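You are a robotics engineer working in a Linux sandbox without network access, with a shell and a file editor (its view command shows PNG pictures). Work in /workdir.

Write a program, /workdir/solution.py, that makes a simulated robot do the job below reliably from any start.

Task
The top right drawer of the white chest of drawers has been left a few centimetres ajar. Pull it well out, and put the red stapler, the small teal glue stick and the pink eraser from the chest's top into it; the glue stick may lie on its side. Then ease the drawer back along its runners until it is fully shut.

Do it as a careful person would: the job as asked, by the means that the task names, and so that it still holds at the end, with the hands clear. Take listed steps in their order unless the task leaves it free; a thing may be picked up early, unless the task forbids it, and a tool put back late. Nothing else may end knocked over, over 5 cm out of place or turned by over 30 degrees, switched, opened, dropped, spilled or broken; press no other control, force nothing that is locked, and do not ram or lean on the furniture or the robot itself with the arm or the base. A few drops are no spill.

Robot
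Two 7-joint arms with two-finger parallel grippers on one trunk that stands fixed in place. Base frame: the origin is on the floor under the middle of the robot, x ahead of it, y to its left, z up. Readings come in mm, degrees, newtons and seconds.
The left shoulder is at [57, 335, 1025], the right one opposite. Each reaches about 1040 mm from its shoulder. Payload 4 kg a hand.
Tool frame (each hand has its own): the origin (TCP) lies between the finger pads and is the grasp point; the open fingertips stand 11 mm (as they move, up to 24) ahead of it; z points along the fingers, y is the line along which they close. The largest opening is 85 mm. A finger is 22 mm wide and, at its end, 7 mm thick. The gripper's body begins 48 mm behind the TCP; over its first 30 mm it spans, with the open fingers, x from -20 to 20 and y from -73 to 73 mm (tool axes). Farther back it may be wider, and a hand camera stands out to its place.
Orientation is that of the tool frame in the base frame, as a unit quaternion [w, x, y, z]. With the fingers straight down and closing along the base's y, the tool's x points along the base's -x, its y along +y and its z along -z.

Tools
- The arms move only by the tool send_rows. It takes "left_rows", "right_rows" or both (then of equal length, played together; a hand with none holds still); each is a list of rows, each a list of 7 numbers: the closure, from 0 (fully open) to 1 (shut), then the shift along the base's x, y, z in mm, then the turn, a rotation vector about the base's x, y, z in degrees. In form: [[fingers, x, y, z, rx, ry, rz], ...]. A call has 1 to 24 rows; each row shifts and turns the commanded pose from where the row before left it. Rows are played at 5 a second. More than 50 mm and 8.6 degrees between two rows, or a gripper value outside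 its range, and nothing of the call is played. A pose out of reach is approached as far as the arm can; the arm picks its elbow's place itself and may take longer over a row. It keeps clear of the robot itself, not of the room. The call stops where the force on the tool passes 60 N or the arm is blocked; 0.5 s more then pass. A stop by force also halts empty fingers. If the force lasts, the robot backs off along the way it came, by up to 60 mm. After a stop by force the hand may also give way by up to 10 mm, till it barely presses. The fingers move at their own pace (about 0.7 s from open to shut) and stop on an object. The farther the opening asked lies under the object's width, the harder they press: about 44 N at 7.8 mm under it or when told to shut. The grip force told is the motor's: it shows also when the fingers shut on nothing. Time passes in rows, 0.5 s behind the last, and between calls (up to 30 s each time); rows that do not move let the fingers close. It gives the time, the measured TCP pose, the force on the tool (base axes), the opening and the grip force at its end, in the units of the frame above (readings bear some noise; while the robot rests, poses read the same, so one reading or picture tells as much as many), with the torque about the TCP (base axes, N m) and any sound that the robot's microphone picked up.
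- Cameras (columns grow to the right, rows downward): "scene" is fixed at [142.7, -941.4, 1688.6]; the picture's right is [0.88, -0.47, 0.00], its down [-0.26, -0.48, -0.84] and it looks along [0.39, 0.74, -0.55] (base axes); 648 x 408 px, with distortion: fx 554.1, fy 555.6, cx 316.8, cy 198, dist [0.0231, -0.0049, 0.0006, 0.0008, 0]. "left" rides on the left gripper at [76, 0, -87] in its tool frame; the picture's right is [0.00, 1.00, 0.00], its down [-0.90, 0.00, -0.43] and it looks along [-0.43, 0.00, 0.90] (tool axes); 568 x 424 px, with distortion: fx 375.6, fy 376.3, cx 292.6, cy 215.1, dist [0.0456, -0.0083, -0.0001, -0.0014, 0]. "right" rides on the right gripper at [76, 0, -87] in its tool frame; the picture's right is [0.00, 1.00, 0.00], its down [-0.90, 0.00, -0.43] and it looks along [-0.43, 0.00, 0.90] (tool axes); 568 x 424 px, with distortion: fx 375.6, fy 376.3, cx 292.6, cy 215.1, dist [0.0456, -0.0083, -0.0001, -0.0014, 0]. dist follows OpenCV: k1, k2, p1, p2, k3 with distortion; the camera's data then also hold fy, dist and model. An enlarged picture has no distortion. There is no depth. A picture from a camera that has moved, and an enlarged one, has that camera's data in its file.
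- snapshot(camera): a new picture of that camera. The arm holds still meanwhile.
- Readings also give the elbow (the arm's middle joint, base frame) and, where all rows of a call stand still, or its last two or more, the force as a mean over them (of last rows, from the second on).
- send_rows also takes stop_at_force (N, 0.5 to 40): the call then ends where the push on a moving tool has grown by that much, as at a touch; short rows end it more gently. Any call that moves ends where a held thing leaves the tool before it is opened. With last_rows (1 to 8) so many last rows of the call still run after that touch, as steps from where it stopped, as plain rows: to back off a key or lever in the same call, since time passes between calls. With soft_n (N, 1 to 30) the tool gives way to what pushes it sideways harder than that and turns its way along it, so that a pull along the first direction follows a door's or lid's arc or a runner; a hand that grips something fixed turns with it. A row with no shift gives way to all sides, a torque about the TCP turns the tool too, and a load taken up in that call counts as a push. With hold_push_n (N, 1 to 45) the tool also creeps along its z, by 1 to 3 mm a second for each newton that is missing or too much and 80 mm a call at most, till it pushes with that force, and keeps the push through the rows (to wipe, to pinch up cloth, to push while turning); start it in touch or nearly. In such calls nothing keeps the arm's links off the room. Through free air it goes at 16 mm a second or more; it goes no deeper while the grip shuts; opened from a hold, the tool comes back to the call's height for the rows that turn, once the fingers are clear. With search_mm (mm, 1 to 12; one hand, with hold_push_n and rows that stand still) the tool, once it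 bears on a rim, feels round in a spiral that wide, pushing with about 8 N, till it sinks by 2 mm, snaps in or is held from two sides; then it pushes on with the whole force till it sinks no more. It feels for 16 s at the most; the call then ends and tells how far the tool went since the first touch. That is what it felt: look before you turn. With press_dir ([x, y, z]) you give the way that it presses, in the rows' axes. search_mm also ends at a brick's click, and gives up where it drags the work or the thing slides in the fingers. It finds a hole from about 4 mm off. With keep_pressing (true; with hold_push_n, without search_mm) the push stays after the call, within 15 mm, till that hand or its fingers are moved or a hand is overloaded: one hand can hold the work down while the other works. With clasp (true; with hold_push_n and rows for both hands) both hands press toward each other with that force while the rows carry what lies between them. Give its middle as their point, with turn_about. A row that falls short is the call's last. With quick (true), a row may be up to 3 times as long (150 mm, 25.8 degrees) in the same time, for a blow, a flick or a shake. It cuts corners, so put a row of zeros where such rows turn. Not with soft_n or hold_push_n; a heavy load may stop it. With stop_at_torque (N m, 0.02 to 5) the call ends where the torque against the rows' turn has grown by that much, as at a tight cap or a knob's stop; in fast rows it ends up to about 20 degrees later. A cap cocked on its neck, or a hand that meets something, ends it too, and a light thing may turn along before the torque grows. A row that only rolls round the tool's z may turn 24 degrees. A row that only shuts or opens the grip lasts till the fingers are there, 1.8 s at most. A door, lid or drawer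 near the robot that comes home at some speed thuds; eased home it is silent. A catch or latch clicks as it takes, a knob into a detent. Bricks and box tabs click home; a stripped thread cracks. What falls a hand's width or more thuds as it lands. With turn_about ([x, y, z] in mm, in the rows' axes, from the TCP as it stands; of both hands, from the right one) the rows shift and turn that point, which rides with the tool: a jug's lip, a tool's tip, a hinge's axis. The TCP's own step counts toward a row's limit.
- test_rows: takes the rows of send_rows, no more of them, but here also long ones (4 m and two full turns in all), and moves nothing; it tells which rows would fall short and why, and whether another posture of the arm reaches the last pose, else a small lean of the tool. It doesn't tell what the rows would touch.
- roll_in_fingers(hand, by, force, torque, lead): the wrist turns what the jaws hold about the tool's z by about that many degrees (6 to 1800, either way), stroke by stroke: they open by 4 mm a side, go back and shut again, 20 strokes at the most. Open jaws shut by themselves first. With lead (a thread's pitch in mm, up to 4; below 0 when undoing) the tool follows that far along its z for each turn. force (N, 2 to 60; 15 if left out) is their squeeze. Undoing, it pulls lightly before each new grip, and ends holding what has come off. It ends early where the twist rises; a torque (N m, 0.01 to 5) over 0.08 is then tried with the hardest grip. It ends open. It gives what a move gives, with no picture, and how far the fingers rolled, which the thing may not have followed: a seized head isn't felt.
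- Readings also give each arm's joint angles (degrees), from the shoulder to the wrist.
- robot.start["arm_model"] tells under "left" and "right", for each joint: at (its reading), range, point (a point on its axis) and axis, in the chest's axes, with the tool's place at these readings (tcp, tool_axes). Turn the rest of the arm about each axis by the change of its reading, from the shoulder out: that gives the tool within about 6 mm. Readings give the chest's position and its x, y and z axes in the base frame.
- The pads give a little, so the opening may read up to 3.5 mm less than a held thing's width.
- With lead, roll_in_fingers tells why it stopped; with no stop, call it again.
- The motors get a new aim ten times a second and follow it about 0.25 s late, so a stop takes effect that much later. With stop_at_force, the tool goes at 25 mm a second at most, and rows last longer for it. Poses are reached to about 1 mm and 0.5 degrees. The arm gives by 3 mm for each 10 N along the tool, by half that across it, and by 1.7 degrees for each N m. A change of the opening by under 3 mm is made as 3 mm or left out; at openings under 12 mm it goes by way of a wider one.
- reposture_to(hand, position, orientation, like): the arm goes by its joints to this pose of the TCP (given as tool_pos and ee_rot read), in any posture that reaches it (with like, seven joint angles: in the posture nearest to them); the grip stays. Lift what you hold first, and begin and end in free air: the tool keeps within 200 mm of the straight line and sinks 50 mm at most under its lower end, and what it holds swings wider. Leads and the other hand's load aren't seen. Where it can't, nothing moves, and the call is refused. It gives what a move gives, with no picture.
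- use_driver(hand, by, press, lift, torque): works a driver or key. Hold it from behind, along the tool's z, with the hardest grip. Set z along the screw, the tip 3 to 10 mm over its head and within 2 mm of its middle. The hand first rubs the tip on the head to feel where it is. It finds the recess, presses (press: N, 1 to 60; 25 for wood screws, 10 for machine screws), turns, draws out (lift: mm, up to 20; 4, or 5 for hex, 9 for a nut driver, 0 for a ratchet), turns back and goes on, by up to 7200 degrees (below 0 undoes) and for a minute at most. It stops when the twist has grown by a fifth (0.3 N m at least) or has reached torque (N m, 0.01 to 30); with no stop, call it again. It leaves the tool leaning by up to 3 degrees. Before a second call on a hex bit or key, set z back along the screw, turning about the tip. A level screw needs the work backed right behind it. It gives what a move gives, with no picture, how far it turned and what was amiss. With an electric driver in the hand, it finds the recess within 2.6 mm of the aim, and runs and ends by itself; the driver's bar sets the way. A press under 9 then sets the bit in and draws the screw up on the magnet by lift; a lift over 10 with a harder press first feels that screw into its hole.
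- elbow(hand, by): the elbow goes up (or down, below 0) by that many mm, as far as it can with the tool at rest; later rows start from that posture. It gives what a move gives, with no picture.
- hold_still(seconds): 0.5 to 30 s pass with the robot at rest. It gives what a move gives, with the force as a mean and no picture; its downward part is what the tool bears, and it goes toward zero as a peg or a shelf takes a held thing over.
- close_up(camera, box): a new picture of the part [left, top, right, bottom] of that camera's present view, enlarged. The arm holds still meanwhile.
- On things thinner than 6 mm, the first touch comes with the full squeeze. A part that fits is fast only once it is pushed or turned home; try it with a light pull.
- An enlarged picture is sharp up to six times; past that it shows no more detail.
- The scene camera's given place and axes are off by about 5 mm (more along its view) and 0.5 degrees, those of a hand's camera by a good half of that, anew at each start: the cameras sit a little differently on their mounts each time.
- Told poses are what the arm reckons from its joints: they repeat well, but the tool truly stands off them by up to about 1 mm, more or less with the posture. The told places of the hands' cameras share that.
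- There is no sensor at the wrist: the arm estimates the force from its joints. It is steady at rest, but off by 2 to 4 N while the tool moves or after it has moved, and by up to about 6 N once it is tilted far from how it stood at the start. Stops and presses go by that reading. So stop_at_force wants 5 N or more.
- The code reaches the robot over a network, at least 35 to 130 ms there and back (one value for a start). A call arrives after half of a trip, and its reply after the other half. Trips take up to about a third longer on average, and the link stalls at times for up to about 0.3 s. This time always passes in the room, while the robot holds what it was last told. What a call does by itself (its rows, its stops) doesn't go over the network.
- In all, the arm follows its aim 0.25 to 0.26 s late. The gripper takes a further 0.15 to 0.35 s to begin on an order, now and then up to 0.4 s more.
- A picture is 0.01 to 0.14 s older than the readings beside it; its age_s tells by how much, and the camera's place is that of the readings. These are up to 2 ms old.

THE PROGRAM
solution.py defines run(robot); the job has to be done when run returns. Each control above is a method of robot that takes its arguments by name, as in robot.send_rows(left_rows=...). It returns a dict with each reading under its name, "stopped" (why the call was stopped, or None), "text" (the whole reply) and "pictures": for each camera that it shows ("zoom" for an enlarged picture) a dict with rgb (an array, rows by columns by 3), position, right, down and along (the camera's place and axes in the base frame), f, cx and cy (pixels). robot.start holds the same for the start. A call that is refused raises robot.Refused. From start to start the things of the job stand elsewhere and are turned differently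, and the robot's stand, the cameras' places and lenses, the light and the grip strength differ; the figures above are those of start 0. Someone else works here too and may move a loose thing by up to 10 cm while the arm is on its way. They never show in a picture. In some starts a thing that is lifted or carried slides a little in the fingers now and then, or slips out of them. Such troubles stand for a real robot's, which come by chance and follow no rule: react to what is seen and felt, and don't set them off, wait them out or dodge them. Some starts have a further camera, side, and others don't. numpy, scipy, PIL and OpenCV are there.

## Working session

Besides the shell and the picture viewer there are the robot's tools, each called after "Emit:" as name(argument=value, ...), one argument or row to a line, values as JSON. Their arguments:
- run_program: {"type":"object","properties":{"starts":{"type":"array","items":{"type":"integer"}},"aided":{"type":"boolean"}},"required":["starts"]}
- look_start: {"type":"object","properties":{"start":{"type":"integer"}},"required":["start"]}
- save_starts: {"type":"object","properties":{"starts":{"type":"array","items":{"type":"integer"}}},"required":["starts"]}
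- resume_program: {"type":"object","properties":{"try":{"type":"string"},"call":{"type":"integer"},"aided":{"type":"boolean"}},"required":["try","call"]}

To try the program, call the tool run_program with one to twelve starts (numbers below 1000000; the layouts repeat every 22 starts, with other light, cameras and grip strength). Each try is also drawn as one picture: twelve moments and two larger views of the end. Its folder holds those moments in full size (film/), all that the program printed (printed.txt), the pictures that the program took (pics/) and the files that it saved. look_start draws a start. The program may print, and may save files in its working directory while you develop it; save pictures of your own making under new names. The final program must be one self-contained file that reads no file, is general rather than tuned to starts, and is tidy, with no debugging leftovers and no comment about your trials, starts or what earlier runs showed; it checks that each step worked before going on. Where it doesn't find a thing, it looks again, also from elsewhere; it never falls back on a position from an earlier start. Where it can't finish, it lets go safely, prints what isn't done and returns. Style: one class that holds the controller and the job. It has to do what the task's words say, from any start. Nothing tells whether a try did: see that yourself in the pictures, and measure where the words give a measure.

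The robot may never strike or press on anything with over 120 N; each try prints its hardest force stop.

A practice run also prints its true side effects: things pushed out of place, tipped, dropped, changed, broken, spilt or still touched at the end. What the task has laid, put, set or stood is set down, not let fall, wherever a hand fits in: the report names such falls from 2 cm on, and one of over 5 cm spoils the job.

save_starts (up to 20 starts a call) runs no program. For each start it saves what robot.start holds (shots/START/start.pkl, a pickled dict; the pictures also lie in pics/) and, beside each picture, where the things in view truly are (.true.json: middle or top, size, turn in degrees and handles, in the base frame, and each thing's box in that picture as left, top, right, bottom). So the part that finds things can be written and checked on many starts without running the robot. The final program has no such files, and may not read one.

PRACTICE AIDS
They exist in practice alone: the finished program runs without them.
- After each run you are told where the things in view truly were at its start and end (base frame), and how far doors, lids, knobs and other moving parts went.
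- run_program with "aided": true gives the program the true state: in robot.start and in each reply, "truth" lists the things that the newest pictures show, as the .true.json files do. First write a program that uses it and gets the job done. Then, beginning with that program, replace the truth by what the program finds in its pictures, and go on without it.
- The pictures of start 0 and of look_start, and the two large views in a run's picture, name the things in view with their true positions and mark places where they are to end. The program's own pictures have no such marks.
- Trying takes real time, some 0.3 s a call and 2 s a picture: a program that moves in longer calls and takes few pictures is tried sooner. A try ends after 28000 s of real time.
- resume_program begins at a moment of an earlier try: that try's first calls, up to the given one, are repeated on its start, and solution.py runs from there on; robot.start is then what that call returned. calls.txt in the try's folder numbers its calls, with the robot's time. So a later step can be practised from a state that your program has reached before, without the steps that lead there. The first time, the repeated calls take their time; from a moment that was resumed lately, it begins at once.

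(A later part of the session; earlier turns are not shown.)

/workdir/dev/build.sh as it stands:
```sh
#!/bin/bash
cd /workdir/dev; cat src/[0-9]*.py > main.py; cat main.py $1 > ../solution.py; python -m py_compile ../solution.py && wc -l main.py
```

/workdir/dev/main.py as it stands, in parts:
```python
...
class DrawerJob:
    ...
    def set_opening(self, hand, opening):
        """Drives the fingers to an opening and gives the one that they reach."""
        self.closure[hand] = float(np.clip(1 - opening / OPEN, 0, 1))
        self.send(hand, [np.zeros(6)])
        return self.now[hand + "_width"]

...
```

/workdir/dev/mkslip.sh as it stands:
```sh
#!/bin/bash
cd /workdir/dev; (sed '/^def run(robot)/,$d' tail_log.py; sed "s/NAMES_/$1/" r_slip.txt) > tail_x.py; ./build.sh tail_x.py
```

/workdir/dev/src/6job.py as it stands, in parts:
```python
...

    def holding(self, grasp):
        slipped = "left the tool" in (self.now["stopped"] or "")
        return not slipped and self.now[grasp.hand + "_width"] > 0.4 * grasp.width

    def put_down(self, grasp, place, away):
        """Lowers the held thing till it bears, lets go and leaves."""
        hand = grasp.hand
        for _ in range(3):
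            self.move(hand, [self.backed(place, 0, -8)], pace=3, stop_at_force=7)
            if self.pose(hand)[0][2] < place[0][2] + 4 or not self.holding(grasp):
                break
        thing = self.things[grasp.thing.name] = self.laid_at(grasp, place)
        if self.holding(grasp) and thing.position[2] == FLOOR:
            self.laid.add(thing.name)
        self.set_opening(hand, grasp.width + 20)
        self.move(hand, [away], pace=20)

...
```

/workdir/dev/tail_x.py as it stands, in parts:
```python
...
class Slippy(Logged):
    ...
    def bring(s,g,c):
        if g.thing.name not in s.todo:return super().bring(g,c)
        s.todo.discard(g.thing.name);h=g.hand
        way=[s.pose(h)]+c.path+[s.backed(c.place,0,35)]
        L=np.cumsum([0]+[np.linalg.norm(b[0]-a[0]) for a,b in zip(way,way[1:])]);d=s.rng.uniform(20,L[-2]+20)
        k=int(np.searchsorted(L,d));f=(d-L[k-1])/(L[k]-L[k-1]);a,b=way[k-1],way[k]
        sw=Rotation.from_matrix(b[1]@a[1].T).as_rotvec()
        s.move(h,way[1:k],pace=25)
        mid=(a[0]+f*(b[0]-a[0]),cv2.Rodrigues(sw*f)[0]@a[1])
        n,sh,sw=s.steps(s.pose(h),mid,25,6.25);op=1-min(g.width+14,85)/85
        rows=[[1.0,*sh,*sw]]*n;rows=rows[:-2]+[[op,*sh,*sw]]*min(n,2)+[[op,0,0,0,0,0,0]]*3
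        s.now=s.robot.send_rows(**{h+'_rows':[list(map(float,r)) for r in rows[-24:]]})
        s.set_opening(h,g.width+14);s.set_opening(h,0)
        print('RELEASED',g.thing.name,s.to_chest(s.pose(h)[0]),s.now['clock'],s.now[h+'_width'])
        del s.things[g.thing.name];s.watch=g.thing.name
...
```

Emit:
run_program(
  starts=[44,46,47,49,50,53],
  aided=true,
)

```text
start 44: the program ran to its end; ended at 419 s after 208 calls; force stops 0; side effects: none; picture: runs/019_start44/film.png
truly, at the start (base frame, mm): top right craft chest drawer middle [772.0, 73.0, 768.0], slid to 60.0 (shut 0.0, open 343.0); glue stick middle [722.0, 215.0, 948.0], turned 158.0 degrees; stapler middle [884.0, 92.0, 916.0], turned 146.0 degrees; eraser middle [678.0, 169.0, 906.0], turned -155.0 degrees; hole punch lever middle [668.0, 307.0, 958.0], turned to -0.0 degrees (shut 0.0, open 16.0); hole punch middle [675.0, 315.0, 919.0], turned -40.0 degrees
truly, at the end (base frame, mm): top right craft chest drawer middle [814.0, 116.0, 768.0], slid to -0.0 (shut 0.0, open 343.0)
truly, parts that move: top right craft chest drawer slides from 0 (shut) to 343 (open) mm: 60 at the start, -0 to 306 on the way, -0 at the end; hole punch lever turns from 0 (shut) to 16 (open) degrees: -0 at the start, -0 to -0 on the way, -0 at the end; stapler arm turns from 0 (shut) to 9 (open) degrees: -0 at the start, -0 to -0 on the way, -0 at the end; second right craft chest drawer slides from 0 (shut) to 343 (open) mm: 0 at the start, 0 to 0 on the way, 0 at the end; top left craft chest drawer slides from 0 (shut) to 343 (open) mm: 0 at the start, 0 to 0 on the way, 0 at the end; second left craft chest drawer slides from 0 (shut) to 343 (open) mm: 0 at the start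, 0 to 0 on the way, 0 at the end
    118.2 left [ 47.  33. 982.] F [ 1.  0. -0.] w 0.0 {} stopped in row 9 (left hand): the held thing left the tool; the commanded pose is now the measured one []
LOST stapler 118.2
RELEASED glue stick [ -98.   18. 1010.] 217.2 26.4
    224.2 left [-465.  145. 1368.] F [-0.  1. -0.] w 85.2 {}  ['heard: thud']
OFF glue stick 1 31 [-387.   75.  900.] [-406.   99.  913.] tilt 90 242.8
  landed [-406.   99.  913.] tilt 90 seen (array([-387.,   75.,  900.]), [1])
OFF glue stick 1 31 [-117. -106.  730.] [-134.  -80.  743.] tilt 90 300.4
OFF glue stick 1 31 [-117. -106.  730.] [-134.  -80.  743.] tilt 90 356.4
BEFORE SHUT [('stapler', array([ 41., -60., 746.]), 0), ('glue stick', array([-134.,  -80.,  743.]), 90), ('eraser', array([  41., -155.,  736.]), 0)]
The drawer is shut.

start 46: the program ran to its end; ended at 377 s after 186 calls; force stops 0; side effects: none; picture: runs/019_start46/film.png
truly, at the start (base frame, mm): top right craft chest drawer middle [772.0, 73.0, 768.0], slid to 60.0 (shut 0.0, open 343.0); glue stick middle [818.0, 161.0, 948.0], turned -50.0 degrees; stapler middle [899.0, 58.0, 916.0], turned -37.0 degrees; eraser middle [668.0, 144.0, 906.0], turned 22.0 degrees; hole punch lever middle [611.0, 469.0, 958.0], turned to -0.0 degrees (shut 0.0, open 16.0); hole punch middle [618.0, 477.0, 919.0], turned -40.0 degrees; glue bottle middle [827.0, 234.0, 987.0], turned -37.0 degrees; top left craft chest drawer middle [469.0, 461.0, 768.0], slid to 0.0 (shut 0.0, open 343.0)
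truly, at the end (base frame, mm): top right craft chest drawer middle [814.0, 116.0, 768.0], slid to 0.0 (shut 0.0, open 343.0); hole punch lever middle [611.0, 469.0, 958.0], turned to -0.0 degrees (shut 0.0, open 16.0)
truly, parts that move: top right craft chest drawer slides from 0 (shut) to 343 (open) mm: 60 at the start, 0 to 302.8 on the way, 0 at the end; hole punch lever turns from 0 (shut) to 16 (open) degrees: -0 at the start, -0 to -0 on the way, -0 at the end; top left craft chest drawer slides from 0 (shut) to 343 (open) mm: 0 at the start, 0 to 0 on the way, 0 at the end; stapler arm turns from 0 (shut) to 9 (open) degrees: -0 at the start, -0 to -0 on the way, -0 at the end; second right craft chest drawer slides from 0 (shut) to 343 (open) mm: 0 at the start, 0 to 0 on the way, 0 at the end
RELEASED glue stick [ -63.  100. 1010.] 176.5 0.0
OFF glue stick 1 29 [-128.  193.  900.] [-110.  170.  913.] tilt 90 202.6
  landed [-110.  170.  913.] tilt 90 seen (array([-128.,  193.,  900.]), [1])
OFF glue stick 1 30 [-79. -58. 730.] [-87. -87. 743.] tilt 90 260.5
OFF glue stick 1 30 [-79. -58. 730.] [-87. -87. 743.] tilt 90 314.6
BEFORE SHUT [('stapler', array([ 97., -55., 746.]), 0), ('glue stick', array([-87., -87., 743.]), 90), ('eraser', array([   0., -153.,  736.]), 0)]
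The drawer is shut.

start 47: the program ran to its end; ended at 420 s after 209 calls; force stops 0; side effects: none; picture: runs/019_start47/film.png
truly, at the start (base frame, mm): top right craft chest drawer middle [842.0, 144.0, 768.0], slid to 60.0 (shut 0.0, open 343.0); glue stick middle [734.0, 456.0, 948.0], turned -174.0 degrees; top right craft chest drawer inside top [884.0, 186.0, 730.0], turned -45.0 degrees; stapler middle [923.0, 24.0, 916.0], turned 146.0 degrees; eraser middle [803.0, 357.0, 906.0], turned 67.0 degrees
truly, at the end (base frame, mm): top right craft chest drawer middle [885.0, 187.0, 768.0], slid to -0.0 (shut 0.0, open 343.0); glue stick middle [840.0, 189.0, 743.0], turned -152.0 degrees; stapler middle [993.0, 170.0, 746.0], turned 148.0 degrees; eraser middle [867.0, 281.0, 736.0], turned 0.0 degrees; hole punch lever middle [541.0, 576.0, 958.0], turned to -0.0 degrees (shut 0.0, open 16.0)
truly, parts that move: top right craft chest drawer slides from 0 (shut) to 343 (open) mm: 60 at the start, 0 to 301.7 on the way, -0 at the end; hole punch lever turns from 0 (shut) to 16 (open) degrees: -0 at the start, -0 to -0 on the way, -0 at the end; stapler arm turns from 0 (shut) to 9 (open) degrees: -0 at the start, -0 to -0 on the way, -0 at the end; second right craft chest drawer slides from 0 (shut) to 343 (open) mm: 0 at the start, 0 to 0 on the way, 0 at the end; top left craft chest drawer slides from 0 (shut) to 343 (open) mm: 0 at the start, 0 to 0 on the way, 0 at the end; second left craft chest drawer slides from 0 (shut) to 343 (open) mm: 0 at the start, 0 to 0 on the way, 0 at the end
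RELEASED glue stick [-191.  181. 1010.] 169.7 0.0
OFF glue stick 1 34 [-108.  223.  900.] [-141.  212.  913.] tilt 90 192.1
  landed [-141.  212.  913.] tilt 90 seen (array([-108.,  223.,  900.]), [1])
PICK eraser 730.0 False 213.9
OFF glue stick 1 33 [-109.  222.  900.] [-141.  212.  913.] tilt 90 238.7
OFF glue stick 1 34 [-109.  222.  900.] [-141.  212.  913.] tilt 90 300.7
OFF glue stick 1 31 [  -4. -153.  730.] [ -34. -144.  743.] tilt 90 365.8
BEFORE SHUT [('stapler', array([ 88., -49., 746.]), 0), ('glue stick', array([ -34., -144.,  743.]), 90), ('eraser', array([-80., -59., 736.]), 0)]
The drawer is shut.

start 49: the program ran to its end; ended at 362 s after 185 calls; force stops 0; side effects: none; picture: runs/019_start49/film.png
truly, at the start (base frame, mm): top right craft chest drawer middle [736.0, 109.0, 768.0], slid to 60.0 (shut 0.0, open 343.0); glue stick middle [452.0, 352.0, 948.0], turned -120.0 degrees; top right craft chest drawer inside top [778.0, 150.0, 730.0], turned -45.0 degrees; stapler middle [827.0, -65.0, 916.0], turned 152.0 degrees; eraser middle [707.0, 311.0, 906.0], turned -85.0 degrees; hole punch lever middle [562.0, 414.0, 958.0], turned to -0.0 degrees (shut 0.0, open 16.0); hole punch middle [568.0, 422.0, 919.0], turned -40.0 degrees; glue bottle middle [792.0, 269.0, 987.0], turned -37.0 degrees
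truly, at the end (base frame, mm): top right craft chest drawer middle [779.0, 151.0, 768.0], slid to -0.0 (shut 0.0, open 343.0); glue stick middle [704.0, 227.0, 743.0], turned -120.0 degrees; stapler middle [893.0, 125.0, 746.0], turned 149.0 degrees; eraser middle [799.0, 280.0, 736.0], turned -75.0 degrees; hole punch lever middle [562.0, 414.0, 958.0], turned to -0.0 degrees (shut 0.0, open 16.0)
truly, parts that move: top right craft chest drawer slides from 0 (shut) to 343 (open) mm: 60 at the start, -0 to 304.3 on the way, -0 at the end; hole punch lever turns from 0 (shut) to 16 (open) degrees: -0 at the start, -0 to -0 on the way, -0 at the end; stapler arm turns from 0 (shut) to 9 (open) degrees: -0 at the start, -0 to -0 on the way, -0 at the end; second right craft chest drawer slides from 0 (shut) to 343 (open) mm: 0 at the start, 0 to 0 on the way, 0 at the end; top left craft chest drawer slides from 0 (shut) to 343 (open) mm: 0 at the start, 0 to 0 on the way, 0 at the end; second left craft chest drawer slides from 0 (shut) to 343 (open) mm: 0 at the start, 0 to 0 on the way, 0 at the end; third right craft chest drawer slides from 0 (shut) to 343 (open) mm: 0 at the start, 0 to 0 on the way, 0 at the end
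RELEASED glue stick [-205.  120. 1009.] 174.0 0.0
OFF glue stick 1 31 [-180.  133.  900.] [-211.  136.  913.] tilt 90 197.9
  landed [-211.  136.  913.] tilt 90 seen (array([-180.,  133.,  900.]), [1])
OFF glue stick 1 31 [ -78. -105.  730.] [-108. -112.  743.] tilt 90 253.3
OFF glue stick 1 32 [ -77. -105.  730.] [-108. -112.  743.] tilt 90 305.8
BEFORE SHUT [('stapler', array([ 97., -55., 746.]), 0), ('glue stick', array([-108., -112.,  743.]), 90), ('eraser', array([-78., -11., 736.]), 0)]
The drawer is shut.

start 50: the program ran to its end; ended at 352 s after 183 calls; force stops 0; side effects: none; picture: runs/019_start50/film.png
truly, at the start (base frame, mm): top right craft chest drawer middle [807.0, 38.0, 768.0], slid to 60.0 (shut 0.0, open 343.0); glue stick middle [780.0, 116.0, 948.0], turned 119.0 degrees; stapler middle [703.0, 33.0, 916.0], turned 145.0 degrees; eraser middle [545.0, 219.0, 906.0], turned 142.0 degrees; stapler arm middle [702.0, 34.0, 941.0], turned to -0.0 degrees (shut 0.0, open 9.0); hole punch lever middle [528.0, 447.0, 958.0], turned to -0.0 degrees (shut 0.0, open 16.0); hole punch middle [535.0, 455.0, 919.0], turned -40.0 degrees
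truly, at the end (base frame, mm): top right craft chest drawer middle [849.0, 80.0, 768.0], slid to 0.0 (shut 0.0, open 343.0); glue stick middle [860.0, 23.0, 743.0], turned -150.0 degrees; stapler middle [832.0, 177.0, 746.0], turned 150.0 degrees; eraser middle [766.0, 108.0, 736.0], turned -180.0 degrees; hole punch lever middle [528.0, 447.0, 958.0], turned to -0.0 degrees (shut 0.0, open 16.0)
truly, parts that move: top right craft chest drawer slides from 0 (shut) to 343 (open) mm: 60 at the start, -0 to 302.6 on the way, 0 at the end; stapler arm turns from 0 (shut) to 9 (open) degrees: -0 at the start, -0 to -0 on the way, -0 at the end; hole punch lever turns from 0 (shut) to 16 (open) degrees: -0 at the start, -0 to -0 on the way, -0 at the end; second right craft chest drawer slides from 0 (shut) to 343 (open) mm: 0 at the start, 0 to 0 on the way, 0 at the end; top left craft chest drawer slides from 0 (shut) to 343 (open) mm: 0 at the start, 0 to 0 on the way, 0 at the end; second left craft chest drawer slides from 0 (shut) to 343 (open) mm: 0 at the start, 0 to 0 on the way, 0 at the end
RELEASED glue stick [ -20.   56. 1009.] 167.3 0.0
OFF glue stick 1 30 [ 17.  55. 900.] [ -7.  74. 913.] tilt 90 190.2
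  landed [ -7.  74. 913.] tilt 90 seen (array([ 17.,  55., 900.]), [1])
OFF glue stick 1 32 [  79. -154.  730.] [  48. -145.  743.] tilt 90 243.3
OFF glue stick 1 32 [  79. -154.  730.] [  48. -145.  743.] tilt 90 297.1
BEFORE SHUT [('stapler', array([-81., -58., 746.]), 0), ('glue stick', array([  48., -145.,  743.]), 90), ('eraser', array([ -80., -155.,  736.]), 0)]
The drawer is shut.

start 53: the program ran to its end; ended at 369 s after 184 calls; force stops 0; side effects: none; picture: runs/019_start53/film.png
truly, at the start (base frame, mm): top right craft chest drawer middle [807.0, 109.0, 768.0], slid to 60.0 (shut 0.0, open 343.0); glue stick middle [452.0, 410.0, 948.0], turned -170.0 degrees; stapler middle [718.0, 154.0, 916.0], turned 119.0 degrees; eraser middle [691.0, 353.0, 906.0], turned -101.0 degrees; hole punch lever middle [547.0, 499.0, 958.0], turned to -0.0 degrees (shut 0.0, open 16.0); hole punch middle [553.0, 507.0, 919.0], turned -40.0 degrees; top left craft chest drawer middle [504.0, 496.0, 768.0], slid to 0.0 (shut 0.0, open 343.0); stapler arm middle [718.0, 156.0, 941.0], turned to -0.0 degrees (shut 0.0, open 9.0); glue bottle middle [863.0, 269.0, 987.0], turned -37.0 degrees
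truly, at the end (base frame, mm): top right craft chest drawer middle [849.0, 151.0, 768.0], slid to -0.0 (shut 0.0, open 343.0); glue stick middle [741.0, 209.0, 779.0], turned -180.0 degrees; stapler middle [836.0, 248.0, 746.0], turned 135.0 degrees; eraser middle [914.0, 102.0, 736.0], turned -120.0 degrees; hole punch lever middle [547.0, 499.0, 958.0], turned to -0.0 degrees (shut 0.0, open 16.0)
truly, parts that move: top right craft chest drawer slides from 0 (shut) to 343 (open) mm: 60 at the start, -0 to 304.5 on the way, -0 at the end; hole punch lever turns from 0 (shut) to 16 (open) degrees: -0 at the start, -0 to -0 on the way, -0 at the end; top left craft chest drawer slides from 0 (shut) to 343 (open) mm: 0 at the start, 0 to 0 on the way, 0 at the end; stapler arm turns from 0 (shut) to 9 (open) degrees: -0 at the start, -0 to -0 on the way, -0 at the end; second right craft chest drawer slides from 0 (shut) to 343 (open) mm: 0 at the start, 0 to 0 on the way, 0 at the end; second left craft chest drawer slides from 0 (shut) to 343 (open) mm: 0 at the start, 0 to 0 on the way, 0 at the end
    169.4 left [-369.  100. 1008.] F [2. 2. 0.] w 0.0 {} stopped in row 5 (left hand): the held thing left the tool; the commanded pose is now the measured one []
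RELEASED glue stick [-120. -154.  999.] 175.9 0.0
  landed [-428.   90.  948.] tilt 0 seen (array([-427.,   90.,  900.]), [0])
BEFORE SHUT [('stapler', array([-79., -60., 746.]), 0), ('glue stick', array([-119., -153.,  779.]), 0), ('eraser', array([  80., -107.,  736.]), 0)]
The drawer is shut.
```

```bash
cd /workdir/runs && cut -c1-200 019_start47/log.txt | sed -n '8,40p'
```

```text
pick stapler 730.0 cost 5.3 left [45.  0. 41.] tilt 36 axis 180 skew 8 t 97.7
  sighted 1.9
  sighted 0.3
  w 34.8 True
    121.9 left [ 41. -59. 772.] F [ 2. -2. -2.] w 34.8 {'stop_at_force': 7} stopped in row 15 (left hand): the force on the tool changed by as much as was asked; the commanded pose now l []
    touch 1.2 False
survey 149.5 301.5 301.7 staple[ 88. -50. 730.] glue s[-298.  272.  900.] eraser[-178.  250.  900.] hole p[-520.  230.  900.] glue b[-75. 281. 900.] brushe[124. 317. 900.]
pick glue stick 730.0 cost 1.8 left [ 0  0 74] tilt 12 axis 0 skew 0 t 149.5
  sighted 1.1
  sighted 0.3
  w 24.9 True
survey 192.1 301.5 301.7 staple[ 88. -50. 730.] eraser[-179.  251.  900.] hole p[-520.  231.  900.] glue b[-74. 282. 900.] brushe[125. 318. 900.] glue s1[-108.  223.  900.]
pick eraser 730.0 cost 12.2 left [ 0.  0. 27.] tilt 36 axis 0 skew -8 t 192.1
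  sighted 0.9
    elbow err 1 tcp err 4.1 [ 15.  58.  12.  46.  26.  65. -77.] [ 15.  58.  13.  46.  25.  64. -77.]
  w 64.5 False
survey 238.7 301.5 301.7 staple[ 88. -51. 730.] eraser[-179.  251.  900.] hole p[-520.  230.  900.] glue b[-74. 282. 900.] brushe[125. 318. 900.] glue s1[-109.  222.  900.]
pick eraser 730.0 cost 13.3 left [ 0.  0. 28.] tilt 24 axis 0 skew -16 t 238.7
  sighted 0.7
  sighted 0.4
  w 18.7 True
    273.2 left [-79. -58. 758.] F [ 0. -2. -0.] w 18.7 {'stop_at_force': 7} stopped in row 15 (left hand): the force on the tool changed by as much as was asked; the commanded pose now l []
    touch -0.4 False
survey 300.7 301.5 301.7 staple[ 87. -50. 730.] eraser[-79. -60. 730.] hole p[-520.  230.  900.] glue b[-74. 281. 900.] brushe[124. 317. 900.] glue s1[-109.  222.  900.]
pick glue stick 730.0 cost 28.0 left [ 0.  0. 26.] tilt 45 axis 180 skew 24 t 300.7
  sighted 4.0
  sighted 2.3
  w 25.3 True
    339.9 left [   2. -151.  757.] F [ 1. -1. -1.] w 24.9 {'stop_at_force': 7} stopped in row 15 (left hand): the force on the tool changed by as much as was asked; the commanded pose now l []
    touch 1.0 False
survey 365.8 301.5 301.7 staple[ 88. -50. 730.] eraser[-79. -60. 730.] hole p[-520.  231.  900.] glue b[-74. 282. 900.] brushe[125. 317. 900.] glue s1[  -4. -153.  730.]
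slide (np.float64(6.3), {'hand': 'right', 'goal': 0, 'u': 0, 'pitch': 35, 'spin': 90, 'lean': 0})
    388.6 right [ -1. -29. 789.] F [-1. -8.  3.] w 11.2 {'soft_n': 12}  []
```

```bash
cd /workdir/dev && python - <<'E'
p='src/6job.py';s=open(p).read()
s=s.replace('''        slipped = "left the tool" in (self.now["stopped"] or "")
        return not slipped and self.now[grasp.hand + "_width"] > 0.4 * grasp.width
''','''        """Whether something is between the fingers. After a stop they first get time to close."""
        if self.now["stopped"]:
            self.set_opening(hand, 0)
        return self.now[hand + "_width"] > 4
''').replace("def holding(self, grasp)","def holding(self, hand)").replace("self.holding(grasp)","self.holding(hand)")
open(p,'w').write(s)
p='r_slip.txt';s=open(p).read()
s=s.replace("s.set_opening(h,g.width+14);s.set_opening(h,0)","s.set_opening(h,g.width+24);s.robot.hold_still(seconds=1);s.set_opening(h,0)")
open(p,'w').write(s)
E
./mkslip.sh '("stapler","eraser")'
```

```text
1169 main.py
```

Emit:
run_program(
  starts=[45,48,51,52,54,55,56,57],
  aided=true,
)

```text
start 45: the program ran to its end; ended at 475 s after 242 calls; force stops 0; side effects: stapler was dropped, not set down; picture: runs/020_start45/film.png
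truly, at the start (base frame, mm): top right craft chest drawer middle [547.0, -244.0, 768.0], slid to 60.0 (shut 0.0, open 343.0); glue stick middle [761.0, -83.0, 948.0], turned -58.0 degrees; stapler middle [629.0, -413.0, 916.0], turned 98.0 degrees; eraser middle [479.0, -376.0, 906.0], turned -84.0 degrees; hole punch lever middle [640.0, -25.0, 958.0], turned to -0.0 degrees (shut 0.0, open 16.0); hole punch middle [650.0, -24.0, 919.0], turned -85.0 degrees; glue bottle middle [700.0, -170.0, 987.0], turned -82.0 degrees; stapler arm middle [629.0, -412.0, 941.0], turned to -0.0 degrees (shut 0.0, open 9.0); art brush middle [753.0, -355.0, 1024.0], turned 5.0 degrees; art brush middle [760.0, -366.0, 1026.0], turned 8.0 degrees; art brush middle [745.0, -389.0, 1026.0], turned -72.0 degrees; tall glass middle [738.0, -369.0, 975.0], turned -90.0 degrees; art brush middle [755.0, -383.0, 1026.0], turned -40.0 degrees; top left craft chest drawer middle [607.0, 244.0, 768.0], slid to 0.0 (shut 0.0, open 343.0)
truly, at the end (base frame, mm): top right craft chest drawer middle [607.0, -244.0, 768.0], slid to -0.0 (shut 0.0, open 343.0); glue stick middle [621.0, -164.0, 779.0], turned -72.0 degrees; stapler middle [582.0, -234.0, 771.0], turned -177.0 degrees; eraser middle [621.0, -367.0, 736.0], turned -75.0 degrees; art brush middle [745.0, -389.0, 1026.0], turned -72.0 degrees; art brush middle [755.0, -383.0, 1026.0], turned -40.0 degrees; art brush middle [753.0, -355.0, 1024.0], turned 5.0 degrees
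truly, parts that move: top right craft chest drawer slides from 0 (shut) to 343 (open) mm: 60 at the start, -0 to 245 on the way, -0 at the end; hole punch lever turns from 0 (shut) to 16 (open) degrees: -0 at the start, -0 to -0 on the way, -0 at the end; stapler arm turns from 0 (shut) to 9 (open) degrees: -0 at the start, -0 to -0 on the way, -0 at the end; top left craft chest drawer slides from 0 (shut) to 343 (open) mm: 0 at the start, 0 to 0 on the way, 0 at the end; second right craft chest drawer slides from 0 (shut) to 343 (open) mm: 0 at the start, 0 to 0 on the way, 0 at the end
RELEASED stapler [-39.  -4. 982.] 145.5 0.0
CLOSER 171.0
  landed [-11. -84. 771.] tilt 169 seen None
CLOSER 249.9
RELEASED eraser [128.  27. 961.] 293.9 0.0
CLOSER 319.4
  landed [131.  32. 906.] tilt 0 seen (array([132.,  33., 900.]), [0])
CLOSER 396.5
BEFORE SHUT [('stapler', array([-11., -84., 771.]), 169), ('glue stick', array([-81., -44., 779.]), 0), ('eraser', array([122., -45., 736.]), 0)]
Not done: the stapler is not in the drawer.
The drawer is shut.

start 48: the program ran to its end; ended at 538 s after 281 calls; force stops 0; side effects: none; picture: runs/020_start48/film.png
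truly, at the start (base frame, mm): top right craft chest drawer middle [807.0, 109.0, 768.0], slid to 60.0 (shut 0.0, open 343.0); glue stick middle [438.0, 463.0, 948.0], turned -22.0 degrees; top right craft chest drawer inside top [848.0, 150.0, 730.0], turned -45.0 degrees; stapler middle [766.0, 166.0, 916.0], turned 143.0 degrees; eraser middle [664.0, 340.0, 906.0], turned 120.0 degrees; hole punch lever middle [478.0, 568.0, 958.0], turned to -0.0 degrees (shut 0.0, open 16.0); hole punch middle [485.0, 576.0, 919.0], turned -40.0 degrees; stapler arm middle [765.0, 167.0, 941.0], turned to -0.0 degrees (shut 0.0, open 9.0)
truly, at the end (base frame, mm): top right craft chest drawer middle [849.0, 151.0, 768.0], slid to 0.0 (shut 0.0, open 343.0); glue stick middle [808.0, 277.0, 779.0], turned -53.0 degrees; stapler middle [879.0, 84.0, 749.0], turned 90.0 degrees; eraser middle [797.0, 152.0, 736.0], turned 120.0 degrees; hole punch lever middle [478.0, 568.0, 958.0], turned to -0.0 degrees (shut 0.0, open 16.0)
truly, parts that move: top right craft chest drawer slides from 0 (shut) to 343 (open) mm: 60 at the start, 0 to 305.6 on the way, 0 at the end; hole punch lever turns from 0 (shut) to 16 (open) degrees: -0 at the start, -0 to -0 on the way, -0 at the end; stapler arm turns from 0 (shut) to 9 (open) degrees: -0 at the start, -0 to -0 on the way, -0 at the end; second right craft chest drawer slides from 0 (shut) to 343 (open) mm: 0 at the start, 0 to 0 on the way, 0 at the end; top left craft chest drawer slides from 0 (shut) to 343 (open) mm: 0 at the start, 0 to 0 on the way, 0 at the end; second left craft chest drawer slides from 0 (shut) to 343 (open) mm: 0 at the start, 0 to 0 on the way, 0 at the end
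SIGHT stapler inf 111.9
PICK stapler 730.0 False 113.8
RELEASED stapler [  7.  15. 980.] 160.6 0.0
OFF stapler 1 16 [  59. -130.  730.] [  46. -141.  749.] tilt 91 184.0
  landed [  46. -141.  749.] tilt 91 seen (array([  59., -130.,  730.]), [1])
CLOSER 256.1
OFF stapler 1 14 [  77. -136.  730.] [  66. -145.  749.] tilt 91 277.4
CLOSER 331.3
OFF stapler 1 14 [  76. -136.  730.] [  66. -145.  749.] tilt 91 353.4
RELEASED eraser [-123.   88.  964.] 380.6 0.0
CLOSER 404.7
OFF stapler 1 14 [  77. -136.  730.] [  66. -145.  749.] tilt 91 426.2
OFF eraser 0 1 [-139.   73.  900.] [-140.   72.  906.] tilt 180 426.2
  landed [-140.   72.  906.] tilt 180 seen (array([-139.,   73.,  900.]), [0])
OFF stapler 1 18 [  80. -134.  730.] [  66. -145.  749.] tilt 91 478.7
OFF eraser 0 250 [ -38. -156.  730.] [-140.   72.  906.] tilt 180 478.7
BEFORE SHUT [('stapler', array([  66., -145.,  749.]), 91), ('glue stick', array([-120.,  -59.,  779.]), 0), ('eraser', array([-140.,   72.,  906.]), 180)]
The drawer is shut.

start 51: the program ran to its end; ended at 516 s after 265 calls; force stops 0; side effects: none; picture: runs/020_start51/film.png
truly, at the start (base frame, mm): top right craft chest drawer middle [701.0, 285.0, 768.0], slid to 60.0 (shut 0.0, open 343.0); glue stick middle [616.0, 471.0, 948.0], turned -4.0 degrees; top right craft chest drawer inside top [742.0, 327.0, 730.0], turned -45.0 degrees; stapler middle [821.0, 373.0, 916.0], turned -148.0 degrees; eraser middle [700.0, 499.0, 906.0], turned -93.0 degrees; hole punch lever middle [368.0, 748.0, 958.0], turned to -0.0 degrees (shut 0.0, open 16.0); hole punch middle [375.0, 756.0, 919.0], turned -40.0 degrees
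truly, at the end (base frame, mm): top right craft chest drawer middle [743.0, 328.0, 768.0], slid to 0.0 (shut 0.0, open 343.0)
truly, parts that move: top right craft chest drawer slides from 0 (shut) to 343 (open) mm: 60 at the start, -0 to 302.6 on the way, 0 at the end; hole punch lever turns from 0 (shut) to 16 (open) degrees: -0 at the start, -0 to -0 on the way, -0 at the end; stapler arm turns from 0 (shut) to 9 (open) degrees: -0 at the start, -0 to -0 on the way, -0 at the end; second right craft chest drawer slides from 0 (shut) to 343 (open) mm: 0 at the start, 0 to 0 on the way, 0 at the end; top left craft chest drawer slides from 0 (shut) to 343 (open) mm: 0 at the start, 0 to 0 on the way, 0 at the end
RELEASED stapler [  8. 111. 976.] 123.3 0.0
  landed [ 27. 168. 916.] tilt 0 seen (array([ 25., 167., 900.]), [0])
    165.7 left [ 27. 168. 981.] F [ 3.  1. -2.] w 0.0 {} stopped in row 2 (left hand): the held thing left the tool; the commanded pose is now the measured one []
    166.3 left [ 27. 168. 981.] F [ 2.  1. -2.] w 0.0 {} stopped in row 1 (left hand): the held thing left the tool; the commanded pose is now the measured one []
LOST stapler 166.3
    206.3 left [ 25. 172. 973.] F [1. 0. 2.] w 81.2 {'stop_at_force': 12} stopped in row 12 (left hand): the force on the tool changed by as much as was asked; the commanded pose now l []
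PICK stapler 730.0 False 207.9
TOUCH 33 312.1
TOUCH 33 314.2
TOUCH 34 316.2
RELEASED eraser [ -23.   98. 1056.] 375.2 0.0
  landed [138. 139. 906.] tilt 0 seen (array([138., 140., 900.]), [0])
BEFORE SHUT [('stapler', array([-39., -58., 746.]), 0), ('glue stick', array([  42., -106.,  779.]), 0), ('eraser', array([160., -59., 736.]), 0)]
The drawer is shut.

start 52: the program ran to its end; ended at 425 s after 215 calls; force stops 0; side effects: none; picture: runs/020_start52/film.png
truly, at the start (base frame, mm): top right craft chest drawer middle [772.0, 73.0, 768.0], slid to 60.0 (shut 0.0, open 343.0); glue stick middle [907.0, 82.0, 948.0], turned 125.0 degrees; stapler middle [914.0, -57.0, 916.0], turned 100.0 degrees; eraser middle [732.0, 241.0, 906.0], turned 78.0 degrees; hole punch lever middle [632.0, 343.0, 958.0], turned to -0.0 degrees (shut 0.0, open 16.0); hole punch middle [639.0, 351.0, 919.0], turned -40.0 degrees; glue bottle middle [827.0, 233.0, 987.0], turned -37.0 degrees; top left craft chest drawer middle [469.0, 461.0, 768.0], slid to 0.0 (shut 0.0, open 343.0)
truly, at the end (base frame, mm): top right craft chest drawer middle [814.0, 116.0, 768.0], slid to 0.0 (shut 0.0, open 343.0); glue stick middle [881.0, 127.0, 779.0], turned 94.0 degrees; stapler middle [809.0, 46.0, 746.0], turned 118.0 degrees; eraser middle [796.0, 213.0, 736.0], turned -30.0 degrees; hole punch lever middle [632.0, 343.0, 958.0], turned to -0.0 degrees (shut 0.0, open 16.0)
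truly, parts that move: top right craft chest drawer slides from 0 (shut) to 343 (open) mm: 60 at the start, 0 to 302.1 on the way, 0 at the end; hole punch lever turns from 0 (shut) to 16 (open) degrees: -0 at the start, -0 to -0 on the way, -0 at the end; top left craft chest drawer slides from 0 (shut) to 343 (open) mm: 0 at the start, 0 to 0 on the way, 0 at the end; stapler arm turns from 0 (shut) to 9 (open) degrees: -0 at the start, -0 to -0 on the way, -0 at the end; second right craft chest drawer slides from 0 (shut) to 343 (open) mm: 0 at the start, 0 to 0 on the way, 0 at the end
RELEASED eraser [-106.   77.  961.] 180.2 0.0
  landed [-105.   94.  906.] tilt 0 seen (array([-105.,   93.,  900.]), [0])
RELEASED stapler [145. 144. 980.] 281.3 0.0
  landed [199. 134. 916.] tilt 0 seen (array([198., 131., 900.]), [0])
BEFORE SHUT [('stapler', array([  46., -166.,  746.]), 0), ('glue stick', array([ 39., -58., 779.]), 0), ('eraser', array([-81., -58., 736.]), 0)]
The drawer is shut.

start 54: the program ran to its end; ended at 422 s after 216 calls; force stops 0; side effects: none; picture: runs/020_start54/film.png
truly, at the start (base frame, mm): top right craft chest drawer middle [807.0, 109.0, 768.0], slid to 60.0 (shut 0.0, open 343.0); glue stick middle [711.0, 182.0, 948.0], turned -52.0 degrees; stapler middle [888.0, -38.0, 916.0], turned -90.0 degrees; eraser middle [759.0, 71.0, 906.0], turned 57.0 degrees; hole punch lever middle [635.0, 412.0, 958.0], turned to -0.0 degrees (shut 0.0, open 16.0); hole punch middle [641.0, 420.0, 919.0], turned -40.0 degrees
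truly, at the end (base frame, mm): top right craft chest drawer middle [849.0, 151.0, 768.0], slid to 0.0 (shut 0.0, open 343.0); glue stick middle [807.0, 273.0, 779.0], turned -52.0 degrees; stapler middle [960.0, 136.0, 746.0], turned -30.0 degrees; eraser middle [829.0, 186.0, 736.0], turned 30.0 degrees; hole punch lever middle [635.0, 412.0, 958.0], turned to -0.0 degrees (shut 0.0, open 16.0)
truly, parts that move: top right craft chest drawer slides from 0 (shut) to 343 (open) mm: 60 at the start, -0 to 301.6 on the way, 0 at the end; hole punch lever turns from 0 (shut) to 16 (open) degrees: -0 at the start, -0 to -0 on the way, -0 at the end; stapler arm turns from 0 (shut) to 9 (open) degrees: -0 at the start, -0 to -0 on the way, -0 at the end; second right craft chest drawer slides from 0 (shut) to 343 (open) mm: 0 at the start, 0 to 0 on the way, 0 at the end; top left craft chest drawer slides from 0 (shut) to 343 (open) mm: 0 at the start, 0 to 0 on the way, 0 at the end
RELEASED stapler [ 63. -12. 987.] 128.7 0.0
  landed [143.  58. 916.] tilt 0 seen (array([144.,  56., 900.]), [0])
RELEASED eraser [-11.  53. 963.] 285.8 0.0
  landed [ -1.  52. 906.] tilt 0 seen (array([  0.,  52., 900.]), [0])
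BEFORE SHUT [('stapler', array([ 87., -46., 746.]), 0), ('glue stick', array([-118.,  -59.,  779.]), 0), ('eraser', array([ -40., -104.,  736.]), 0)]
The drawer is shut.

start 55: the program ran to its end; ended at 430 s after 219 calls; force stops 0; side effects: none; picture: runs/020_start55/film.png
truly, at the start (base frame, mm): top right craft chest drawer middle [772.0, 73.0, 768.0], slid to 60.0 (shut 0.0, open 343.0); glue stick middle [383.0, 337.0, 948.0], turned -133.0 degrees; stapler middle [784.0, 77.0, 916.0], turned -146.0 degrees; eraser middle [694.0, 211.0, 906.0], turned -58.0 degrees; hole punch lever middle [468.0, 507.0, 958.0], turned to -0.0 degrees (shut 0.0, open 16.0); hole punch middle [475.0, 515.0, 919.0], turned -40.0 degrees
truly, at the end (base frame, mm): top right craft chest drawer middle [814.0, 116.0, 768.0], slid to 0.1 (shut 0.0, open 343.0); glue stick middle [773.0, 241.0, 779.0], turned -133.0 degrees; stapler middle [860.0, 156.0, 746.0], turned -151.0 degrees; hole punch lever middle [468.0, 507.0, 958.0], turned to -0.0 degrees (shut 0.0, open 16.0)
truly, parts that move: top right craft chest drawer slides from 0 (shut) to 343 (open) mm: 60 at the start, 0.1 to 305.3 on the way, 0.1 at the end; hole punch lever turns from 0 (shut) to 16 (open) degrees: -0 at the start, -0 to -0 on the way, -0 at the end; stapler arm turns from 0 (shut) to 9 (open) degrees: -0 at the start, -0 to -0 on the way, -0 at the end; second right craft chest drawer slides from 0 (shut) to 343 (open) mm: 0 at the start, 0 to 0 on the way, 0 at the end; top left craft chest drawer slides from 0 (shut) to 343 (open) mm: 0 at the start, 0 to 0 on the way, 0 at the end; second left craft chest drawer slides from 0 (shut) to 343 (open) mm: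 0 at the start, 0 to 0 on the way, 0 at the end
RELEASED stapler [  3.  92. 982.] 123.8 0.0
  landed [  6. 119. 916.] tilt 0 seen (array([  7., 118., 900.]), [0])
TOUCH 5 231.4
TOUCH 5 233.5
TOUCH 5 235.8
RELEASED eraser [-65.  44. 963.] 288.7 0.0
  landed [-82.  62. 906.] tilt 0 seen (array([-80.,  62., 900.]), [0])
BEFORE SHUT [('stapler', array([  2., -58., 746.]), 0), ('glue stick', array([-120.,  -59.,  779.]), 0), ('eraser', array([  82., -156.,  736.]), 0)]
The drawer is shut.

start 56: the program ran to its end; ended at 492 s after 247 calls; force stops 0; side effects: none; picture: runs/020_start56/film.png
truly, at the start (base frame, mm): top right craft chest drawer middle [842.0, 73.0, 768.0], slid to 60.0 (shut 0.0, open 343.0); glue stick middle [670.0, 574.0, 948.0], turned -60.0 degrees; top right craft chest drawer inside top [884.0, 115.0, 730.0], turned -45.0 degrees; stapler middle [815.0, 122.0, 916.0], turned 26.0 degrees; eraser middle [513.0, 426.0, 906.0], turned 132.0 degrees; hole punch lever middle [510.0, 537.0, 958.0], turned to -0.0 degrees (shut 0.0, open 16.0); hole punch middle [516.0, 544.0, 919.0], turned -40.0 degrees
truly, at the end (base frame, mm): top right craft chest drawer middle [885.0, 115.0, 768.0], slid to 0.1 (shut 0.0, open 343.0); glue stick middle [770.0, 173.0, 779.0], turned -51.0 degrees; stapler middle [916.0, 164.0, 749.0], turned 75.0 degrees; eraser middle [1046.0, 104.0, 736.0], turned 118.0 degrees; hole punch lever middle [510.0, 537.0, 958.0], turned to -0.0 degrees (shut 0.0, open 16.0)
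truly, parts that move: top right craft chest drawer slides from 0 (shut) to 343 (open) mm: 60 at the start, 0.1 to 304.4 on the way, 0.1 at the end; hole punch lever turns from 0 (shut) to 16 (open) degrees: -0 at the start, -0 to -0 on the way, -0 at the end; stapler arm turns from 0 (shut) to 9 (open) degrees: -0 at the start, -0 to 9 on the way, -0 at the end; second right craft chest drawer slides from 0 (shut) to 343 (open) mm: 0 at the start, 0 to 0 on the way, 0 at the end; top left craft chest drawer slides from 0 (shut) to 343 (open) mm: 0 at the start, 0 to 0 on the way, 0 at the end; second left craft chest drawer slides from 0 (shut) to 343 (open) mm: 0 at the start, 0 to 0 on the way, 0 at the end; third right craft chest drawer slides from 0 (shut) to 343 (open) mm: 0 at the start, 0 to 0 on the way, 0 at the end
RELEASED stapler [-49. -41. 987.] 124.2 0.0
OFF stapler 2 10 [-117.  -37.  730.] [-111.  -29.  749.] tilt 91 149.1
  landed [-111.  -29.  749.] tilt 91 seen (array([-117.,  -37.,  730.]), [2])
TOUCH 34 175.5
TOUCH 35 177.6
TOUCH 35 179.7
OFF stapler 1 10 [-117.  -37.  730.] [-111.  -29.  749.] tilt 91 206.5
    233.5 right [-102.  -77.  757.] F [2. 1. 7.] w 43.9 {}  ['heard: thud, thud']
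TOUCH 4 240.3
TOUCH 4 242.3
TOUCH 5 244.3
OFF stapler 2 11 [-21. -66. 730.] [-13. -59. 749.] tilt 91 271.8
    291.8 left [-347.  119.  960.] F [-0. -0.  1.] w 3.6 {} stopped in row 6 (left hand): the held thing left the tool; the commanded pose is now the measured one []
RELEASED eraser [-127.   34.  961.] 299.3 0.0
OFF stapler 2 11 [-22. -67. 730.] [-13. -59. 749.] tilt 91 322.8
OFF eraser 1 2 [-394.  123.  900.] [-396.  123.  910.] tilt 90 322.8
  landed [-396.  123.  910.] tilt 90 seen (array([-394.,  123.,  900.]), [1])
NUDGE 322.8 ('left', 12, 0, 56)
OFF stapler 2 11 [-21. -66. 730.] [-13. -59. 749.] tilt 91 365.5
OFF stapler 2 11 [-22. -66. 730.] [-13. -59. 749.] tilt 91 438.1
BEFORE SHUT [('stapler', array([-13., -59., 749.]), 91), ('glue stick', array([-123., -157.,  779.]), 0), ('eraser', array([120., -10., 736.]), 0)]
The drawer is shut.

start 57: the program ran to its end; ended at 358 s after 188 calls; force stops 0; side effects: none; picture: runs/020_start57/film.png
truly, at the start (base frame, mm): top right craft chest drawer middle [807.0, 108.0, 768.0], slid to 60.0 (shut 0.0, open 343.0); glue stick middle [867.0, 113.0, 948.0], turned 37.0 degrees; top right craft chest drawer inside top [849.0, 150.0, 730.0], turned -45.0 degrees; stapler middle [929.0, 40.0, 916.0], turned -153.0 degrees; eraser middle [711.0, 191.0, 906.0], turned 76.0 degrees
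truly, at the end (base frame, mm): top right craft chest drawer middle [849.0, 151.0, 768.0], slid to -0.0 (shut 0.0, open 343.0); glue stick middle [919.0, 163.0, 779.0], turned 22.0 degrees; stapler middle [941.0, 72.0, 746.0], turned -165.0 degrees; eraser middle [833.0, 363.0, 740.0], turned -10.0 degrees
truly, parts that move: top right craft chest drawer slides from 0 (shut) to 343 (open) mm: 60 at the start, -0 to 304.5 on the way, -0 at the end; hole punch lever turns from 0 (shut) to 16 (open) degrees: -0 at the start, -0 to -0 on the way, -0 at the end; stapler arm turns from 0 (shut) to 9 (open) degrees: -0 at the start, -0 to -0 on the way, -0 at the end; second right craft chest drawer slides from 0 (shut) to 343 (open) mm: 0 at the start, 0 to 0 on the way, 0 at the end; top left craft chest drawer slides from 0 (shut) to 343 (open) mm: 0 at the start, 0 to 0 on the way, 0 at the end
RELEASED stapler [  80. -107.  959.] 124.1 0.0
  landed [106. -82. 746.] tilt 0 seen (array([106., -84., 730.]), [0])
RELEASED eraser [-80. -12. 942.] 277.4 0.0
OFF eraser 1 1 [-161.   21.  730.] [-163.   22.  740.] tilt 90 302.2
  landed [-163.   22.  740.] tilt 90 seen (array([-161.,   21.,  730.]), [1])
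NUDGE 302.2 None
BEFORE SHUT [('stapler', array([ 120., -107.,  746.]), 0), ('glue stick', array([ 40., -59., 779.]), 0), ('eraser', array([-163.,   22.,  740.]), 90)]
Not done: the eraser fell into the drawer.
The drawer is shut.
```

```bash
cd /workdir/runs && cut -c1-200 020_start51/log.txt | sed -n '6,60p' | grep -v "stop_at_force': 7"; echo; cut -c1-200 020_start56/log.txt | sed -n '6,40p' | grep -v "stop_at_force': 7"; ls 020_start51/pics | wc -l
```

```text
survey 99.3 301.5 302.6 staple[ 22. 273. 900.] glue s[-191.  198.  900.] eraser[-153.  278.  900.] hole p[-563.  230.  900.] glue b[-74. 280. 900.] brushe[124. 316. 900.]
pick stapler 730.0 cost 7.2 left [45.  0. 41.] tilt 24 axis 180 skew 8 t 99.3
  sighted 1.5
  sighted 1.4
  w 34.9 True
survey 148.5 303.0 302.6 glue s[-192.  198.  900.] eraser[-153.  277.  900.] hole p[-564.  230.  900.] glue b[-74. 280. 900.] brushe[124. 314. 900.] staple[ 25. 167. 900.]
pick stapler 730.0 cost 1.7 left [ 0.  0. 46.] tilt 12 axis 180 skew 0 t 148.5
  sighted 2.2
  sighted 1.3
  w 35.1 True
    165.7 left [ 27. 168. 981.] F [ 3.  1. -2.] w 0.0 {} stopped in row 2 (left hand): the held thing left the tool; the commanded pose is now the measured one []
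    166.3 left [ 27. 168. 981.] F [ 2.  1. -2.] w 0.0 {} stopped in row 1 (left hand): the held thing left the tool; the commanded pose is now the measured one []
survey 193.1 301.5 302.6 glue s[-191.  198.  900.] eraser[-153.  278.  900.] hole p[-563.  230.  900.] glue b[-75. 280. 900.] brushe[122. 317. 900.] staple[ 27. 176. 900.]
pick stapler 730.0 cost 1.9 left [ 0.  0. 46.] tilt 24 axis 180 skew 0 t 193.1
  sighted 1.3
    206.3 left [ 25. 172. 973.] F [1. 0. 2.] w 81.2 {'stop_at_force': 12} stopped in row 12 (left hand): the force on the tool changed by as much as was asked; the commanded pose now l []
  w 79.9 False
survey 232.3 301.5 302.6 glue s[-191.  198.  900.] eraser[-153.  278.  900.] hole p[-563.  230.  900.] glue b[-74. 280. 900.] brushe[124. 316. 900.] staple[-25. 148. 900.]
pick stapler 730.0 cost 1.8 left [ 0.  0. 46.] tilt 24 axis 180 skew 0 t 232.3
  sighted 0.4
  sighted 1.6
  w 35.1 True
    touch 0.4 False
survey 287.2 303.0 302.6 glue s[-191.  198.  900.] eraser[-152.  278.  900.] hole p[-562.  230.  900.] glue b[-74. 280. 900.] brushe[124. 315. 900.] staple[-39. -59. 730.]
pick glue stick 730.0 cost 1.8 left [ 0  0 74] tilt 12 axis 0 skew 0 t 287.2
  sighted 0.3
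  sighted 0.3
  w 24.4 True
    touch 33.3 False
    touch 33.3 False
    touch 33.5 False
survey 345.1 303.0 302.6 glue s[  41. -105.  730.] eraser[-153.  278.  900.] hole p[-564.  230.  900.] glue b[-74. 281. 900.] brushe[124. 316. 900.] staple[-40. -59. 730.]
pick eraser 730.0 cost 19.8 left [ 0.  0. 25.] tilt 36 axis 270 skew -8 t 345.1
  sighted 1.0
  sighted 0.6
  w 43.5 True
survey 400.4 301.5 302.6 glue s[  41. -104.  730.] hole p[-564.  230.  900.] glue b[-74. 280. 900.] brushe[125. 315. 900.] staple[-40. -59. 730.] eraser[138. 140. 900.]
pick eraser 730.0 cost 6.1 left [ 0.  0. 27.] tilt 36 axis 180 skew 0 t 400.4
  sighted 0.8
  sighted 0.4
  w 18.3 True
    touch 0.5 False
survey 460.5 303.0 302.6 glue s[  41. -104.  730.] hole p[-563.  230.  900.] glue b[-74. 280. 900.] brushe[121. 314. 900.] staple[-40. -59. 730.] eraser[159. -58. 730.]
slide (np.float64(7.1), {'hand': 'left', 'goal': 0, 'u': 0, 'pitch': 55, 'spin': 90, 'lean': 0})
    485.9 left [ -0. -28. 789.] F [ 1. -6. -1.] w 11.2 {'soft_n': 12}  []
    489.1 left [  0.  -3. 789.] F [ 4. -1. -4.] w 11.2 {'stop_at_force': 20} stopped in row 13 (left hand): the force on the tool changed by as much as was asked; the commanded pose now l ['heard: cli
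end 516.4 0.21694405313746756

survey 97.8 304.5 304.4 staple[-54. 142. 900.] glue s[-477.  359.  900.] eraser[-483.  143.  900.] hole p[-565.  230.  900.] glue b[-74. 281. 900.] brushe[125. 317. 900.]
pick stapler 730.0 cost 3.3 right [-45.   0.  51.] tilt 36 axis 0 skew 0 t 97.8
  sighted 1.7
  sighted 0.6
  w 35.3 True
survey 149.1 303.0 304.0 glue s[-477.  360.  900.] eraser[-483.  143.  900.] hole p[-565.  230.  900.] glue b[-74. 281. 900.] brushe[126. 320. 900.] staple2[-117.  -37.  730.]
pick glue stick 730.0 cost 2.4 left [ 0  0 74] tilt 12 axis 0 skew 0 t 149.1
  sighted 2.2
  sighted 1.0
  w 24.8 True
    touch 34.4 False
    touch 34.6 False
    touch 34.6 False
survey 206.5 303.0 304.0 glue s[-121. -157.  730.] eraser[-482.  144.  900.] hole p[-565.  231.  900.] glue b[-75. 281. 900.] brushe[128. 322. 900.] staple1[-117.  -37.  730.]
pick stapler 730.0 cost 15.1 right [45.  0. 23.] tilt 0 axis 180 skew 8 t 206.5
  sighted 3.0
  sighted 3.1
    233.5 right [-102.  -77.  757.] F [2. 1. 7.] w 43.9 {}  ['heard: thud, thud']
  w 43.9 True
    elbow err 5 tcp err 4.9 [30. 61. -1. 53.  1. 66. 46.] [30. 62. -1. 53.  1. 66. 45.]
    touch 4.4 False
    touch 4.4 False
    touch 4.6 False
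survey 271.8 303.0 304.0 glue s[-122. -157.  730.] eraser[-482.  143.  900.] hole p[-565.  230.  900.] glue b[-74. 281. 900.] brushe[126. 319. 900.] staple2[-21. -66. 730.]
pick eraser 730.0 cost 6.8 left [ 0.  0. 26.] tilt 12 axis 270 skew 8 t 271.8
  sighted 0.9
  sighted 0.8
  w 43.2 True
    291.8 left [-347.  119.  960.] F [-0. -0.  1.] w 3.6 {} stopped in row 6 (left hand): the held thing left the tool; the commanded pose is now the measured one []
136
```

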